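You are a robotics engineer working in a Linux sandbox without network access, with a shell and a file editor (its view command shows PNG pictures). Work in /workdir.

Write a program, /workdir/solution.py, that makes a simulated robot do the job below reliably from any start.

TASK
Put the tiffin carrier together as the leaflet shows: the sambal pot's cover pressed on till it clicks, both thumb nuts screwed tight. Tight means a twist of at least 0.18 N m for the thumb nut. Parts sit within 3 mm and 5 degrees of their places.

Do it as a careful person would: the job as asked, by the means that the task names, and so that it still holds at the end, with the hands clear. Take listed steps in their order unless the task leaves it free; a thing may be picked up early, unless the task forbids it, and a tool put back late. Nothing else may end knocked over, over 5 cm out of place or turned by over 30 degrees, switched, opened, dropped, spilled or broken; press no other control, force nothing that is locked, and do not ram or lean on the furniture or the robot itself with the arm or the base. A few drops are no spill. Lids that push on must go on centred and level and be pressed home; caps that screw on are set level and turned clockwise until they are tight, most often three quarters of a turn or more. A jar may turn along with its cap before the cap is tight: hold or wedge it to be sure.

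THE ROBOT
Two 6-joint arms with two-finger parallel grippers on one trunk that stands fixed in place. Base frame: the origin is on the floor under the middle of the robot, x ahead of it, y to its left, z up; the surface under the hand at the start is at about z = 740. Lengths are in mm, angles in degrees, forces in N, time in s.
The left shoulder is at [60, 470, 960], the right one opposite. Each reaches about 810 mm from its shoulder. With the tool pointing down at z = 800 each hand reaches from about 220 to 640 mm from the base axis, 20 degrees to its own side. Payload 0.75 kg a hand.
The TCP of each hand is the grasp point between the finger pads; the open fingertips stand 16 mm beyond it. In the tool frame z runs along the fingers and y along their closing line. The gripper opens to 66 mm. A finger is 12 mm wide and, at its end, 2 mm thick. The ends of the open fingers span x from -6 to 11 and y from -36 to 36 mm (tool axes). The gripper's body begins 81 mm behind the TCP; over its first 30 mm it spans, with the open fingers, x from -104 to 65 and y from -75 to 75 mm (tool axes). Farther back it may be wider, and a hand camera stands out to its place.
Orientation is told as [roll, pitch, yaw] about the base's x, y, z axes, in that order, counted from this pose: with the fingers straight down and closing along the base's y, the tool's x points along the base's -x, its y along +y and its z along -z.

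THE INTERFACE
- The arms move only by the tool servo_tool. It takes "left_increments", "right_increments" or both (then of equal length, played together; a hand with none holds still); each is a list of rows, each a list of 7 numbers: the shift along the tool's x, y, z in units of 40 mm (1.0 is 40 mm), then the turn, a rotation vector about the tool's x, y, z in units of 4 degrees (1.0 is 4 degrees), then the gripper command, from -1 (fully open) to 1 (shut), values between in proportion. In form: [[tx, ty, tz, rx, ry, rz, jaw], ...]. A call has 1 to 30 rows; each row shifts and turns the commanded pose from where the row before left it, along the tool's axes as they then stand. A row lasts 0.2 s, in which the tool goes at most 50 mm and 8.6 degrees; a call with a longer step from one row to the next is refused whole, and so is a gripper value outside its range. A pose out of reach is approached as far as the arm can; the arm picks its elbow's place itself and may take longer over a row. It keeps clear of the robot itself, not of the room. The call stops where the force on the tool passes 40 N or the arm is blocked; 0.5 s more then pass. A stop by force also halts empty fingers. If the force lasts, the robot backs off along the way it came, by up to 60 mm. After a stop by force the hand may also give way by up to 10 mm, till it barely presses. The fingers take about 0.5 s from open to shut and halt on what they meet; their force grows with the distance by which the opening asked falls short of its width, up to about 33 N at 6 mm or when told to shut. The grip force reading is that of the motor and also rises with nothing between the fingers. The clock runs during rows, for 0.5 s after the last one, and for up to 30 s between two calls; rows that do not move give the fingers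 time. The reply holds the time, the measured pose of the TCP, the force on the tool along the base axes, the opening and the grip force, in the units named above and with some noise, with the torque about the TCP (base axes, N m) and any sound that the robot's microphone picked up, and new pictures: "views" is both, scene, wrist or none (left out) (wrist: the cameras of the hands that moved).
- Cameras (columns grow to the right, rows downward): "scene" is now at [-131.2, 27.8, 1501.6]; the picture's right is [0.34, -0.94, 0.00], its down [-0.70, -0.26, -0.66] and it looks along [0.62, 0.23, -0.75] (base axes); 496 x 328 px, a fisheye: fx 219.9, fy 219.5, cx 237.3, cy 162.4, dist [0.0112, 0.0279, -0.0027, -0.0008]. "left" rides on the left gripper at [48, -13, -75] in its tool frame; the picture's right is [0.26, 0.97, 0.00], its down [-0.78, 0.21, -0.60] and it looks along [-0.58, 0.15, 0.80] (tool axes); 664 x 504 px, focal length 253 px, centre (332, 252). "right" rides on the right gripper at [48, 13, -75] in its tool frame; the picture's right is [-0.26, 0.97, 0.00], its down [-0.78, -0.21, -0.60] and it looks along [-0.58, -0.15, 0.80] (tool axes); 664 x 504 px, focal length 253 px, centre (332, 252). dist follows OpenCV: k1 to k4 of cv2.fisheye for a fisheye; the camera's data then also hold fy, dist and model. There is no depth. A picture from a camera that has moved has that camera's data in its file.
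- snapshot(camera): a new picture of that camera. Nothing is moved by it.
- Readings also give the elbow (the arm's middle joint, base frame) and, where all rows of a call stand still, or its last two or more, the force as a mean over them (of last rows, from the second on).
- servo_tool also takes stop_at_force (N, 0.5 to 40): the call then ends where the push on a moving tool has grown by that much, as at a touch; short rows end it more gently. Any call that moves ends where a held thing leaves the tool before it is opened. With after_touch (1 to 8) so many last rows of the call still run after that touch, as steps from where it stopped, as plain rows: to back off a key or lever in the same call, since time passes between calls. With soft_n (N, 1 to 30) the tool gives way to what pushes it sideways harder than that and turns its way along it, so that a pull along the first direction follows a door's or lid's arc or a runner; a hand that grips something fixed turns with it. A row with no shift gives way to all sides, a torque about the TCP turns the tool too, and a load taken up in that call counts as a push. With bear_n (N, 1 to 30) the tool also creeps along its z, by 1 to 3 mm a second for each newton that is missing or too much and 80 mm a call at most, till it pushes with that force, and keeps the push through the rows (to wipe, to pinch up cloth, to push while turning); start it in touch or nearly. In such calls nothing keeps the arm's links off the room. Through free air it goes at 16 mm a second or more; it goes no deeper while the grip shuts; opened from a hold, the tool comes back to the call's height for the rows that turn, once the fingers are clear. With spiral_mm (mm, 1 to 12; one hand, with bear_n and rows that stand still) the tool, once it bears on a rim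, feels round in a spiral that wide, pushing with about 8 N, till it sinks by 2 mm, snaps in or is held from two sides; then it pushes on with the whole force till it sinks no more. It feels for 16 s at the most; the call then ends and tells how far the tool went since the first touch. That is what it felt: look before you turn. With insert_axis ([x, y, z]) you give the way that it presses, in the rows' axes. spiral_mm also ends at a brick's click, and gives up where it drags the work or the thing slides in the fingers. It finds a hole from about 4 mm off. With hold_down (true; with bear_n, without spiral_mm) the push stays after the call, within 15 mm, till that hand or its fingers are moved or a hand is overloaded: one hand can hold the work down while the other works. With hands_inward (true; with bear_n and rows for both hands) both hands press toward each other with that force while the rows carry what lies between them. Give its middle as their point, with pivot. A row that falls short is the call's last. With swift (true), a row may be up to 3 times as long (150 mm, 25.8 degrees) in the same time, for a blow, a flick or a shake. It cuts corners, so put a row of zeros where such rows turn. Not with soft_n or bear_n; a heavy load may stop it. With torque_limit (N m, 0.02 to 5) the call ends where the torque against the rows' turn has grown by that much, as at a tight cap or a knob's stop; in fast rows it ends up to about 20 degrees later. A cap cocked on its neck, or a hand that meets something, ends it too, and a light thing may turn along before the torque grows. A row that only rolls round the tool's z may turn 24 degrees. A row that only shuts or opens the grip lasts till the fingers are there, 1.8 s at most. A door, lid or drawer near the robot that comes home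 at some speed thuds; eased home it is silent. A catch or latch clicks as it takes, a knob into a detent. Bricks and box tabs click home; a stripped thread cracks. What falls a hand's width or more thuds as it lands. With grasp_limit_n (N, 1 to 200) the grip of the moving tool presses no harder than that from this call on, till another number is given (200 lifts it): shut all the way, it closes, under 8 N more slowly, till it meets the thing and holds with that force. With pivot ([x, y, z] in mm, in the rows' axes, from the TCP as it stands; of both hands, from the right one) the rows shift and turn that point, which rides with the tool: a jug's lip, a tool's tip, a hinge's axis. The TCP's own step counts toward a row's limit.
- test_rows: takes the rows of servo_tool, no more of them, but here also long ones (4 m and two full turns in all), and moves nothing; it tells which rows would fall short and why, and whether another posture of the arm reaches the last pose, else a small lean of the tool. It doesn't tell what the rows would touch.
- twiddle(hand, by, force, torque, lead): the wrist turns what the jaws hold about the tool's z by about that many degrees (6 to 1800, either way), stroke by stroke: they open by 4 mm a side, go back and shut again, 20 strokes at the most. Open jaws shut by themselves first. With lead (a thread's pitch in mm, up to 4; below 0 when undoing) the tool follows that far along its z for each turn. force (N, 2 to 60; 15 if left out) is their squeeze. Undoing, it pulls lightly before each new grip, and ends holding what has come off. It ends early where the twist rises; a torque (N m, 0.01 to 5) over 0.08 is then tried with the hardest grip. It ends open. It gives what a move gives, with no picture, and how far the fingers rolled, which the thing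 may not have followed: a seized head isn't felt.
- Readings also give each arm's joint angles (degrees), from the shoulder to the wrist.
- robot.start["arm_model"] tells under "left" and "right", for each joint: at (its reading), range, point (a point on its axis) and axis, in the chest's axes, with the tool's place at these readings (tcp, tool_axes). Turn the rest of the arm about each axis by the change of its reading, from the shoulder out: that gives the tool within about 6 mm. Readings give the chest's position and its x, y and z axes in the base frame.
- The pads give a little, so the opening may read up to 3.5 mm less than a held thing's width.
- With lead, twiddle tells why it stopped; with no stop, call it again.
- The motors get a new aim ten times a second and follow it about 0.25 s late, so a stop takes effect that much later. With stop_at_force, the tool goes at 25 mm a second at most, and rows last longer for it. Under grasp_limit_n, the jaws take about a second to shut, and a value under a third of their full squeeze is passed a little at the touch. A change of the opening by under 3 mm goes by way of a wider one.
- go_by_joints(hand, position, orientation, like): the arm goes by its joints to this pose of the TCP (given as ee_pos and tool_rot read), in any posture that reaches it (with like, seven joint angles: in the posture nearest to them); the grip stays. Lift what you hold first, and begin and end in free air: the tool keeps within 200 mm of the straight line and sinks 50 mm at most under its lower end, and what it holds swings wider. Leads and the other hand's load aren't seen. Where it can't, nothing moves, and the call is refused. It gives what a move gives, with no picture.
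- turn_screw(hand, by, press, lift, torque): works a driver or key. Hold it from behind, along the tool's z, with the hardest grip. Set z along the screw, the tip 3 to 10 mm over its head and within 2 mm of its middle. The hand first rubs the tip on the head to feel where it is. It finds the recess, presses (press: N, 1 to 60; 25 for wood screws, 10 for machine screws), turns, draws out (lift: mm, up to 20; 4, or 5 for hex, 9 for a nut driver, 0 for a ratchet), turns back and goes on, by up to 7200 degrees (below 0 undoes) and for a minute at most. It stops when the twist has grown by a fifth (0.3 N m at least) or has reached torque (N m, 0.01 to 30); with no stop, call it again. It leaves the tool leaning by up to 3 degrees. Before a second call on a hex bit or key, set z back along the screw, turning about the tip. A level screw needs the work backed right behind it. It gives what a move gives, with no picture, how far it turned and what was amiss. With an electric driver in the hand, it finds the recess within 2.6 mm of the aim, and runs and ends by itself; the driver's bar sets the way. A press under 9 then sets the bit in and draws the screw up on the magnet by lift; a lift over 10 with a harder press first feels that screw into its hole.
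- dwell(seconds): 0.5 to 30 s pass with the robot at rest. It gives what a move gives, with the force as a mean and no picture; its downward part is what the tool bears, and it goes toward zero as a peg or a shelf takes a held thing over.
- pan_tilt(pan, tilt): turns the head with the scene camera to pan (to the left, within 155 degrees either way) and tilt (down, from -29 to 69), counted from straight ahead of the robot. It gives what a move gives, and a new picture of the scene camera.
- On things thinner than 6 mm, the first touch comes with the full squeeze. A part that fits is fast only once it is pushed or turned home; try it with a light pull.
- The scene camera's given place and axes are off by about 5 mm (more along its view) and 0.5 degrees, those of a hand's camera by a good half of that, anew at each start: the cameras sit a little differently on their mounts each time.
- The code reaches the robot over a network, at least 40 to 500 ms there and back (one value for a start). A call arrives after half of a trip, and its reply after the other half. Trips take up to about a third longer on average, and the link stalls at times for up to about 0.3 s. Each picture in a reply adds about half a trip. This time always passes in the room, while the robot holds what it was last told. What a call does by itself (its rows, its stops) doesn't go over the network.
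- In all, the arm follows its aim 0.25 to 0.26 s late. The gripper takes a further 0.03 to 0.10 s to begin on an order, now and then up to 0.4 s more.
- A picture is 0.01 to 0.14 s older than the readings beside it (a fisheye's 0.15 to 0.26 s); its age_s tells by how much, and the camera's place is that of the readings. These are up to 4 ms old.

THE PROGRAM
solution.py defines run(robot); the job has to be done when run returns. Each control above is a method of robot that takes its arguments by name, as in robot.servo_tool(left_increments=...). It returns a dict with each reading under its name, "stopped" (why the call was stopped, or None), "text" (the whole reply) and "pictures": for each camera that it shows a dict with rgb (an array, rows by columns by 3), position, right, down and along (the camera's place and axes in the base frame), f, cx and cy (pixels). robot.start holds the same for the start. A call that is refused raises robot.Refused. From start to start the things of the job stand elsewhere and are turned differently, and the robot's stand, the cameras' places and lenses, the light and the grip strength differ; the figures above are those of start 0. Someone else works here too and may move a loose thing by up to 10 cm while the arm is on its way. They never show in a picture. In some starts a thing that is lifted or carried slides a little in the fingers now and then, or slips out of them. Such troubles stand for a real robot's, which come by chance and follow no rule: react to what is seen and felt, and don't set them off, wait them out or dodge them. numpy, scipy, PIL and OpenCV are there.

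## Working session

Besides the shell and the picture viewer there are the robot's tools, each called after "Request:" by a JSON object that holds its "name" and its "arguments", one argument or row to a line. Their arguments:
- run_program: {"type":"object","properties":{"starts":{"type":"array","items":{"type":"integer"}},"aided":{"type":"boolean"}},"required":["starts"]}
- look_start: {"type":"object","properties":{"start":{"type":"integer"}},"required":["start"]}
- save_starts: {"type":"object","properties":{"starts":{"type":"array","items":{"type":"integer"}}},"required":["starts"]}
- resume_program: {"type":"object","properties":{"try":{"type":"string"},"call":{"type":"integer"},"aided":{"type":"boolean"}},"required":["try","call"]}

Start 0 reads:
t: 0.0
left_ee_pos: [323.0, 143.5, 1023.2]
left_tool_rot: [1.0, 0.8, -0.2]
left_wrist_force: [0.5, -0.1, -0.5]
left_ft_torque: [0.01, 0.04, 0.02]
left_grip_width: 66.1
left_finger_force: 0.0
left_joint angles: [51.1, 12.8, 0.0, 80.4, 0.1, 88.1, 50.9]
left_elbow: [138.0, 373.0, 1238.8]
right_ee_pos: [261.1, -125.1, 1082.3]
right_tool_rot: [-1.0, 0.6, 0.2]
right_wrist_force: [-0.6, -0.1, 0.4]
right_ft_torque: [0.0, 0.02, 0.01]
right_grip_width: 66.1
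right_finger_force: 0.1
right_joint angles: [59.7, 8.9, 0.0, 74.4, 0.1, 97.9, 59.5]
right_elbow: [113.1, -379.0, 1247.1]
chest position: [0.2, 0.1, 960.2]
chest axes: [[1.0, 0.0, 0.0], [0.0, 1.0, 0.0], [0.0, 0.0, 1.0]]
head pan, tilt: [20.1, 48.5]
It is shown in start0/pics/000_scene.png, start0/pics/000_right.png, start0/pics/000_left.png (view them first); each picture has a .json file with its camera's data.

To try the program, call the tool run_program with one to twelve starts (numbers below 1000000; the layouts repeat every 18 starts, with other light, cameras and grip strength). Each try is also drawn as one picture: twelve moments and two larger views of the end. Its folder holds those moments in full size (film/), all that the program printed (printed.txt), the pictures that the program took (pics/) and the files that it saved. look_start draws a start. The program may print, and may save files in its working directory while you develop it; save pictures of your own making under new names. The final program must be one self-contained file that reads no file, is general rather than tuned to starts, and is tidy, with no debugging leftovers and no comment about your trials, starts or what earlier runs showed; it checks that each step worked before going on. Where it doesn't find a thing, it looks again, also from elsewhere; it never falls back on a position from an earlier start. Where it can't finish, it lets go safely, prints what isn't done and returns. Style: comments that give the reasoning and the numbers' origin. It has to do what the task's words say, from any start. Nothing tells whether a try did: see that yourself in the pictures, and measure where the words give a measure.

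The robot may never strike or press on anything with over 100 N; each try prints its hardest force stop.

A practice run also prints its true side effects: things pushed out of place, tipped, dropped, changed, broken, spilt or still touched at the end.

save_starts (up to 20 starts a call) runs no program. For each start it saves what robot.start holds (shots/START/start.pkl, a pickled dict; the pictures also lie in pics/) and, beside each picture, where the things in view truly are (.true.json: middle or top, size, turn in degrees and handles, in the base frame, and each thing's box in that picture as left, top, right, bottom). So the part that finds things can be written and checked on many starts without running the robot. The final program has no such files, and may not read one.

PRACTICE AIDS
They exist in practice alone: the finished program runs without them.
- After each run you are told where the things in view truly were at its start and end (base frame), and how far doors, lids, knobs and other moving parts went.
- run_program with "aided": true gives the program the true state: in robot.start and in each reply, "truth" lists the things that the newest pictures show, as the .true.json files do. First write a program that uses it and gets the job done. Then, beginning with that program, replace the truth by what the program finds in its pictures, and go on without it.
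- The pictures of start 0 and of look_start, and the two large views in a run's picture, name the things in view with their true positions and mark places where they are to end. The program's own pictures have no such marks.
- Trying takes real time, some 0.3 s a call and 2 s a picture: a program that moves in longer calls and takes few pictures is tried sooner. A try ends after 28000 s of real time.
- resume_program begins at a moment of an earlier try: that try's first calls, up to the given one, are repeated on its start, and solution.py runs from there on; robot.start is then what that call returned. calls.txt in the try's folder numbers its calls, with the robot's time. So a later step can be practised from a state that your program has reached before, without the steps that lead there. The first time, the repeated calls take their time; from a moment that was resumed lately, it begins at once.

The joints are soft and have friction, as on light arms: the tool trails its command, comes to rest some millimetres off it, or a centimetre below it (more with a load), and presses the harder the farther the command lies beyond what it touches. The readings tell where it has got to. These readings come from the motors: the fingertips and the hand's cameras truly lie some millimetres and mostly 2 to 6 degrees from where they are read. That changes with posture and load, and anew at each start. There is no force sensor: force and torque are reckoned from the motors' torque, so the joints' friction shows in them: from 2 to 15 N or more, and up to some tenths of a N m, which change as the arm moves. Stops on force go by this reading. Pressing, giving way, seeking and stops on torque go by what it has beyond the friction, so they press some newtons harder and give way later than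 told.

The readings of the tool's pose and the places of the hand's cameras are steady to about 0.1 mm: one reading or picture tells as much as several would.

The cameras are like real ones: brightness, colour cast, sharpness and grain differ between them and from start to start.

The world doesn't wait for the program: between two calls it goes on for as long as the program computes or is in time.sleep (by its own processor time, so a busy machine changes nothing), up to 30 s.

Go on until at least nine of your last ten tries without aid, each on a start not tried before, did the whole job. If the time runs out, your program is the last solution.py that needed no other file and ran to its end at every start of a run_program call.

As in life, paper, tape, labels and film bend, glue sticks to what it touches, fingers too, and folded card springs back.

```bash
cd /workdir; ls -laR . | head -50; cat start0/pics/*.json; nproc; free -g; python3 -c "import cv2, scipy, numpy; print(cv2.__version__, scipy.__version__, numpy.__version__)"
```

```text
.:
total 16
drwxr-xr-x  4 agent agent 4096 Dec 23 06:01 .
drwxr-xr-x 22 root  root  4096 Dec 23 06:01 ..
drwxr-xr-x  2 agent agent 4096 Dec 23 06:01 pics
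drwxr-xr-x  3 agent agent 4096 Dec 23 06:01 start0

./pics:
total 8
drwxr-xr-x 2 agent agent 4096 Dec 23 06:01 .
drwxr-xr-x 4 agent agent 4096 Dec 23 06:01 ..

./start0:
total 12
drwxr-xr-x 3 agent agent 4096 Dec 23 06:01 .
drwxr-xr-x 4 agent agent 4096 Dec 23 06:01 ..
drwxr-xr-x 2 agent agent 4096 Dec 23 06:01 pics

./start0/pics:
total 1224
drwxr-xr-x 2 agent agent   4096 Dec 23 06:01 .
drwxr-xr-x 3 agent agent   4096 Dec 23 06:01 ..
-rw-r--r-- 1 agent agent    195 Jan  1  1970 000_left.json
-rw-r--r-- 1 agent agent 495890 Jan  1  1970 000_left.png
-rw-r--r-- 1 agent agent    199 Jan  1  1970 000_right.json
-rw-r--r-- 1 agent agent 488286 Jan  1  1970 000_right.png
-rw-r--r-- 1 agent agent    273 Jan  1  1970 000_scene.json
-rw-r--r-- 1 agent agent 238758 Jan  1  1970 000_scene.png
{"position": [275.7, 129.7, 1098.6], "right": [-0.2532, 0.9671, 0.0209], "down": [0.785, 0.1928, 0.5887], "along": [0.5653, 0.1655, -0.8081], "f": 252.8, "cx": 332.0, "cy": 252.0, "age_s": 0.101}{"position": [213.5, -112.2, 1157.9], "right": [0.2521, 0.9675, -0.0192], "down": [0.7831, -0.1923, 0.5914], "along": [0.5685, -0.1641, -0.8062], "f": 252.8, "cx": 332.0, "cy": 252.0, "age_s": 0.106}{"position": [-131.2, 27.8, 1501.6], "right": [0.3444, -0.9388, 0.0], "down": [-0.7027, -0.2578, -0.6632], "along": [0.6226, 0.2284, -0.7484], "f": 219.9, "cx": 237.3, "cy": 162.4, "fy": 219.5, "dist": [0.0112, 0.0279, -0.0027, -0.0008], "model": "fisheye", "age_s": 0.205}2
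               total        used        free      shared  buff/cache   available
Mem:               3           0           3           0           0           3
Swap:              0           0           0
4.12.0 1.16.1 2.3.5
```

View /workdir/start0/pics/000_scene.png

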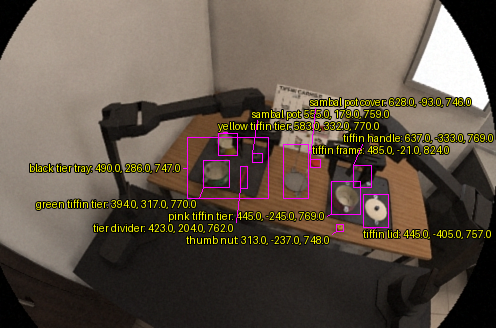

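View /workdir/start0/pics/000_right.png

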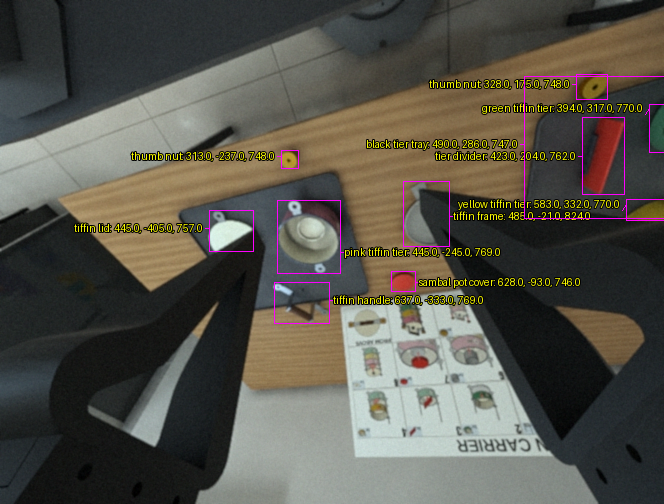

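View /workdir/start0/pics/000_left.png

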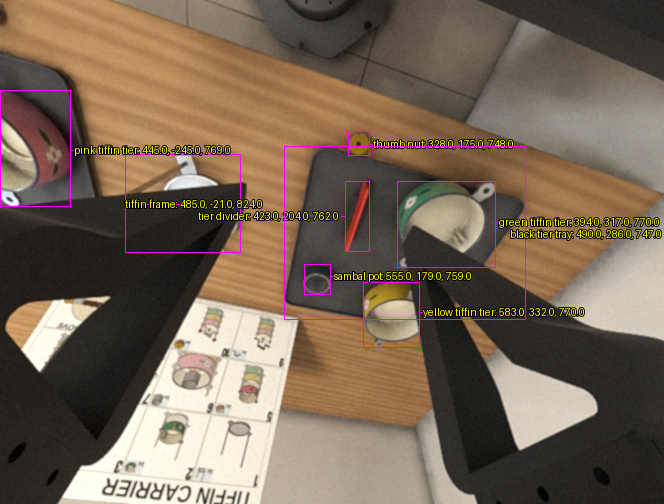

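Request:
{"name": "save_starts", "arguments": {
  "starts": [0,1,2,3,4,5,6,7,8,9,10,11,12,13,14,15,16,17]
}}

```text
shots/0: start.pkl, pics/000_scene.true.json, pics/000_right.true.json, pics/000_left.true.json
shots/1: start.pkl, pics/000_scene.true.json, pics/000_right.true.json, pics/000_left.true.json
shots/2: start.pkl, pics/000_scene.true.json, pics/000_right.true.json, pics/000_left.true.json
shots/3: start.pkl, pics/000_scene.true.json, pics/000_right.true.json, pics/000_left.true.json
shots/4: start.pkl, pics/000_scene.true.json, pics/000_right.true.json, pics/000_left.true.json
shots/5: start.pkl, pics/000_scene.true.json, pics/000_right.true.json, pics/000_left.true.json
shots/6: start.pkl, pics/000_scene.true.json, pics/000_right.true.json, pics/000_left.true.json
shots/7: start.pkl, pics/000_scene.true.json, pics/000_right.true.json, pics/000_left.true.json
shots/8: start.pkl, pics/000_scene.true.json, pics/000_right.true.json, pics/000_left.true.json
shots/9: start.pkl, pics/000_scene.true.json, pics/000_right.true.json, pics/000_left.true.json
shots/10: start.pkl, pics/000_scene.true.json, pics/000_right.true.json, pics/000_left.true.json
shots/11: start.pkl, pics/000_scene.true.json, pics/000_right.true.json, pics/000_left.true.json
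shots/12: start.pkl, pics/000_scene.true.json, pics/000_right.true.json, pics/000_left.true.json
shots/13: start.pkl, pics/000_scene.true.json, pics/000_right.true.json, pics/000_left.true.json
shots/14: start.pkl, pics/000_scene.true.json, pics/000_right.true.json, pics/000_left.true.json
shots/15: start.pkl, pics/000_scene.true.json, pics/000_right.true.json, pics/000_left.true.json
shots/16: start.pkl, pics/000_scene.true.json, pics/000_right.true.json, pics/000_left.true.json
shots/17: start.pkl, pics/000_scene.true.json, pics/000_right.true.json, pics/000_left.true.json
```

```bash
cd /workdir; ls -R shots/0; for c in scene right left; do cat shots/0/pics/000_$c.true.json; echo; echo; done; python3 -c "
import pickle
d=pickle.load(open('shots/0/start.pkl','rb'))
for k,v in d.items():
    if k=='pictures':
        for c,p in v.items(): print(c,{a:(b if a!='rgb' else b.shape) for a,b in p.items()})
    else: print(k,repr(v))
"
```

```text
shots/0:
pics
start.pkl

shots/0/pics:
000_left.json
000_left.png
000_left.true.json
000_right.json
000_right.png
000_right.true.json
000_scene.json
000_scene.png
000_scene.true.json
{"time_s": 0.0, "things": [{"name": "tiffin frame", "centre": [485.0, -21.0, 824.0], "size": [160.0, 110.0, 169.0], "yaw": -161.0, "tilt": 0, "foot_top_z": [740.0, 909.0], "box": [283, 144, 308, 198]}, {"name": "green tiffin tier", "centre": [394.0, 317.0, 770.0], "size": [157.0, 110.0, 51.0], "yaw": 161.0, "tilt": 1, "foot_top_z": [743.0, 798.0], "box": [203, 160, 229, 187]}, {"name": "yellow tiffin tier", "centre": [583.0, 332.0, 770.0], "size": [157.0, 110.0, 51.0], "yaw": 177.0, "tilt": 1, "foot_top_z": [743.0, 798.0], "box": [218, 133, 237, 155]}, {"name": "pink tiffin tier", "centre": [445.0, -245.0, 769.0], "size": [157.0, 110.0, 51.0], "yaw": 180.0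, "tilt": 0, "foot_top_z": [744.0, 795.0], "box": [331, 181, 360, 214]}, {"name": "tier divider", "centre": [423.0, 204.0, 762.0], "size": [3.0, 101.0, 37.0], "yaw": -88.0, "tilt": 0, "foot_top_z": [744.0, 781.0], "box": [240, 166, 247, 188]}, {"name": "sambal pot", "centre": [555.0, 179.0, 759.0], "size": [44.0, 44.0, 30.0], "yaw": 168.0, "tilt": 0, "foot_top_z": [744.0, 774.0], "box": [252, 153, 262, 162]}, {"name": "tiffin lid", "centre": [445.0, -405.0, 757.0], "size": [157.0, 110.0, 26.0], "yaw": 180.0, "tilt": 0, "foot_top_z": [744.0, 769.0], "box": [363, 194, 388, 227]}, {"name": "tiffin handle", "centre": [637.0, -333.0, 769.0], "size": [157.0, 18.0, 53.0], "yaw": 34.0, "tilt": 2, "foot_top_z": [740.0, 798.0], "box": [353, 165, 371, 187]}, {"name": "sambal pot cover", "centre": [628.0, -93.0, 746.0], "size": [50.0, 50.0, 12.0], "yaw": 173.0, "tilt": 0, "foot_top_z": [740.0, 751.0], "box": [310, 159, 320, 167]}, {"name": "thumb nut", "centre": [328.0, 175.0, 748.0], "size": [26.0, 26.0, 16.0], "yaw": 121.0, "tilt": 0, "foot_top_z": [740.0, 756.0]}, {"name": "thumb nut", "centre": [313.0, -237.0, 748.0], "size": [26.0, 26.0, 16.0], "yaw": -114.0, "tilt": 0, "foot_top_z": [740.0, 756.0], "box": [336, 224, 343, 231]}, {"name": "black tier tray", "centre": [490.0, 286.0, 747.0], "size": [320.0, 300.0, 14.0], "yaw": -88.0, "tilt": 0, "foot_top_z": [740.0, 754.0], "box": [187, 137, 268, 198]}]}

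{"time_s": 0.0, "things": [{"name": "tiffin frame", "centre": [485.0, -21.0, 824.0], "size": [160.0, 110.0, 169.0], "yaw": -161.0, "tilt": 0, "foot_top_z": [740.0, 909.0], "box": [403, 181, 449, 246]}, {"name": "green tiffin tier", "centre": [394.0, 317.0, 770.0], "size": [157.0, 110.0, 51.0], "yaw": 161.0, "tilt": 1, "foot_top_z": [743.0, 798.0], "box": [649, 104, 664, 152]}, {"name": "yellow tiffin tier", "centre": [583.0, 332.0, 770.0], "size": [157.0, 110.0, 51.0], "yaw": 177.0, "tilt": 1, "foot_top_z": [743.0, 798.0], "box": [626, 199, 664, 220]}, {"name": "pink tiffin tier", "centre": [445.0, -245.0, 769.0], "size": [157.0, 110.0, 51.0], "yaw": 180.0, "tilt": 0, "foot_top_z": [744.0, 795.0], "box": [277, 200, 340, 273]}, {"name": "tier divider", "centre": [423.0, 204.0, 762.0], "size": [3.0, 101.0, 37.0], "yaw": -88.0, "tilt": 0, "foot_top_z": [744.0, 781.0], "box": [582, 117, 624, 194]}, {"name": "sambal pot", "centre": [555.0, 179.0, 759.0], "size": [44.0, 44.0, 30.0], "yaw": 168.0, "tilt": 0, "foot_top_z": [744.0, 774.0]}, {"name": "tiffin lid", "centre": [445.0, -405.0, 757.0], "size": [157.0, 110.0, 26.0], "yaw": 180.0, "tilt": 0, "foot_top_z": [744.0, 769.0], "box": [209, 210, 253, 251]}, {"name": "tiffin handle", "centre": [637.0, -333.0, 769.0], "size": [157.0, 18.0, 53.0], "yaw": 34.0, "tilt": 2, "foot_top_z": [740.0, 798.0], "box": [274, 282, 329, 323]}, {"name": "sambal pot cover", "centre": [628.0, -93.0, 746.0], "size": [50.0, 50.0, 12.0], "yaw": 173.0, "tilt": 0, "foot_top_z": [740.0, 751.0], "box": [391, 271, 415, 291]}, {"name": "thumb nut", "centre": [328.0, 175.0, 748.0], "size": [26.0, 26.0, 16.0], "yaw": 121.0, "tilt": 0, "foot_top_z": [740.0, 756.0], "box": [576, 74, 607, 99]}, {"name": "thumb nut", "centre": [313.0, -237.0, 748.0], "size": [26.0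, 26.0, 16.0], "yaw": -114.0, "tilt": 0, "foot_top_z": [740.0, 756.0], "box": [281, 150, 298, 168]}, {"name": "black tier tray", "centre": [490.0, 286.0, 747.0], "size": [320.0, 300.0, 14.0], "yaw": -88.0, "tilt": 0, "foot_top_z": [740.0, 754.0], "box": [524, 76, 664, 218]}]}

{"time_s": 0.0, "things": [{"name": "tiffin frame", "centre": [485.0, -21.0, 824.0], "size": [160.0, 110.0, 169.0], "yaw": -161.0, "tilt": 0, "foot_top_z": [740.0, 909.0], "box": [125, 154, 240, 252]}, {"name": "green tiffin tier", "centre": [394.0, 317.0, 770.0], "size": [157.0, 110.0, 51.0], "yaw": 161.0, "tilt": 1, "foot_top_z": [743.0, 798.0], "box": [397, 181, 495, 267]}, {"name": "yellow tiffin tier", "centre": [583.0, 332.0, 770.0], "size": [157.0, 110.0, 51.0], "yaw": 177.0, "tilt": 1, "foot_top_z": [743.0, 798.0], "box": [363, 282, 419, 347]}, {"name": "pink tiffin tier", "centre": [445.0, -245.0, 769.0], "size": [157.0, 110.0, 51.0], "yaw": 180.0, "tilt": 0, "foot_top_z": [744.0, 795.0], "box": [0, 90, 70, 206]}, {"name": "tier divider", "centre": [423.0, 204.0, 762.0], "size": [3.0, 101.0, 37.0], "yaw": -88.0, "tilt": 0, "foot_top_z": [744.0, 781.0], "box": [345, 181, 369, 251]}, {"name": "sambal pot", "centre": [555.0, 179.0, 759.0], "size": [44.0, 44.0, 30.0], "yaw": 168.0, "tilt": 0, "foot_top_z": [744.0, 774.0], "box": [304, 264, 330, 294]}, {"name": "tiffin lid", "centre": [445.0, -405.0, 757.0], "size": [157.0, 110.0, 26.0], "yaw": 180.0, "tilt": 0, "foot_top_z": [744.0, 769.0]}, {"name": "tiffin handle", "centre": [637.0, -333.0, 769.0], "size": [157.0, 18.0, 53.0], "yaw": 34.0, "tilt": 2, "foot_top_z": [740.0, 798.0]}, {"name": "sambal pot cover", "centre": [628.0, -93.0, 746.0], "size": [50.0, 50.0, 12.0], "yaw": 173.0, "tilt": 0, "foot_top_z": [740.0, 751.0]}, {"name": "thumb nut",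 "centre": [328.0, 175.0, 748.0], "size": [26.0, 26.0, 16.0], "yaw": 121.0, "tilt": 0, "foot_top_z": [740.0, 756.0], "box": [348, 131, 369, 155]}, {"name": "thumb nut", "centre": [313.0, -237.0, 748.0], "size": [26.0, 26.0, 16.0], "yaw": -114.0, "tilt": 0, "foot_top_z": [740.0, 756.0]}, {"name": "black tier tray", "centre": [490.0, 286.0, 747.0], "size": [320.0, 300.0, 14.0], "yaw": -88.0, "tilt": 0, "foot_top_z": [740.0, 754.0], "box": [284, 146, 525, 319]}]}

stopped None
text 't: 0.0\nleft_ee_pos: [323.0, 143.5, 1023.2]\nleft_tool_rot: [1.0, 0.8, -0.2]\nleft_wrist_force: [0.5, -0.1, -0.5]\nleft_ft_torque: [0.01, 0.04, 0.02]\nleft_grip_width: 66.1\nleft_finger_force: 0.0\nleft_joint angles: [51.1, 12.8, 0.0, 80.4, 0.1, 88.1, 50.9]\nleft_elbow: [138.0, 373.0, 1238.8]\nright_ee_pos: [261.1, -125.1, 1082.3]\nright_tool_rot: [-1.0, 0.6, 0.2]\nright_wrist_force: [-0.6, -0.1, 0.4]\nright_ft_torque: [0.0, 0.02, 0.01]\nright_grip_width: 66.1\nright_finger_force: 0.1\nright_joint angles: [59.7, 8.9, 0.0, 74.4, 0.1, 97.9, 59.5]\nright_elbow: [113.1, -379.0, 1247.1]\nchest position: [0.2, 0.1, 960.2]\nchest axes: [[1.0, 0.0, 0.0], [0.0, 1.0, 0.0], [0.0, 0.0, 1.0]]\nhead pan, tilt: [20.1, 48.5]'
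t 0.0
left_ee_pos [323.0, 143.5, 1023.2]
left_tool_rot [1.0, 0.8, -0.2]
left_wrist_force [0.5, -0.1, -0.5]
left_ft_torque [0.01, 0.04, 0.02]
left_grip_width 66.1
left_finger_force 0.0
left_joint angles [51.1, 12.8, 0.0, 80.4, 0.1, 88.1, 50.9]
left_elbow [138.0, 373.0, 1238.8]
right_ee_pos [261.1, -125.1, 1082.3]
right_tool_rot [-1.0, 0.6, 0.2]
right_wrist_force [-0.6, -0.1, 0.4]
right_ft_torque [0.0, 0.02, 0.01]
right_grip_width 66.1
right_finger_force 0.1
right_joint angles [59.7, 8.9, 0.0, 74.4, 0.1, 97.9, 59.5]
right_elbow [113.1, -379.0, 1247.1]
chest position [0.2, 0.1, 960.2]
chest axes [[1.0, 0.0, 0.0], [0.0, 1.0, 0.0], [0.0, 0.0, 1.0]]
head pan, tilt [20.1, 48.5]
scene {'position': array([-131.2,   27.8, 1501.6]), 'right': array([ 0.3444, -0.9388,  0.    ]), 'down': array([-0.7027, -0.2578, -0.6632]), 'along': array([ 0.6226,  0.2284, -0.7484]), 'f': 219.9, 'cx': 237.3, 'cy': 162.4, 'fy': 219.5, 'dist': array([ 0.0112,  0.0279, -0.0027, -0.0008]), 'model': 'fisheye', 'age_s': 0.205, 'rgb': (328, 496, 3)}
right {'position': array([ 213.5, -112.2, 1157.9]), 'right': array([ 0.2521,  0.9675, -0.0192]), 'down': array([ 0.7831, -0.1923,  0.5914]), 'along': array([ 0.5685, -0.1641, -0.8062]), 'f': 252.8, 'cx': 332.0, 'cy': 252.0, 'age_s': 0.106, 'rgb': (504, 664, 3)}
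left {'position': array([ 275.7,  129.7, 1098.6]), 'right': array([-0.2532,  0.9671,  0.0209]), 'down': array([0.785 , 0.1928, 0.5887]), 'along': array([ 0.5653,  0.1655, -0.8081]), 'f': 252.8, 'cx': 332.0, 'cy': 252.0, 'age_s': 0.101, 'rgb': (504, 664, 3)}
arm_model {'left': {'at': [51.1, 12.76, 0.0, 80.42, 0.07, 88.12, 50.89], 'range': [[-175.0, 175.0], [-104.0, 70.0], [0.0, 0.0], [2.0, 178.0], [-175.0, 175.0], [-105.0, 126.0], [-175.0, 175.0]], 'point': [[60.0, 470.0, -48.0], [60.0, 470.0, 0.0], [60.0, 470.0, 0.0], [138.1, 373.2, 279.4], [263.5, 217.8, 268.3], [326.2, 140.1, 262.8], [324.6, 141.9, 158.1]], 'axis': [[0.0, 0.0, -1.0], [0.7783, 0.6279, 0.0], [0.0, 0.0, 0.0], [0.7783, 0.6279, 0.0], [-0.627, 0.7771, 0.0554], [0.7782, 0.628, -0.0011], [0.0151, -0.0169, 0.9997]], 'slides': [False, False, False, False, False, False, False], 'tcp': [323.2, 143.5, 63.1], 'tool_axes': [[-0.9999, 0.0028, 0.0144], [0.003, 0.9999, 0.0169], [-0.0143, 0.0169, -0.9998]]}, 'right': {'at': [59.75, 8.92, 0.0, 74.42, 0.06, 97.85, 59.5], 'range': [[-175.0, 175.0], [-104.0, 70.0], [0.0, 0.0], [2.0, 178.0], [-175.0, 175.0], [-105.0, 126.0], [-175.0, 175.0]], 'point': [[60.0, -470.0, -48.1], [60.0, -470.0, 0.0], [60.0, -470.0, 0.0], [113.1, -379.0, 287.1], [213.2, -207.4, 310.4], [263.2, -121.6, 322.0], [262.0, -123.5, 217.2]], 'axis': [[0.0, 0.0, 1.0], [-0.8638, 0.5038, 0.0], [0.0, 0.0, 0.0], [-0.8638, 0.5038, 0.0], [0.5004, 0.858, 0.1161], [-0.8639, 0.5037, 0.0011], [-0.0114, -0.0174, -0.9998]], 'slides': [False, False, False, False, False, False, False], 'tcp': [261.0, -125.1, 122.3], 'tool_axes': [[-0.9999, -0.0036, 0.0107], [-0.0038, 0.9998, -0.0173], [-0.0106, -0.0174, -0.9998]]}}
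```

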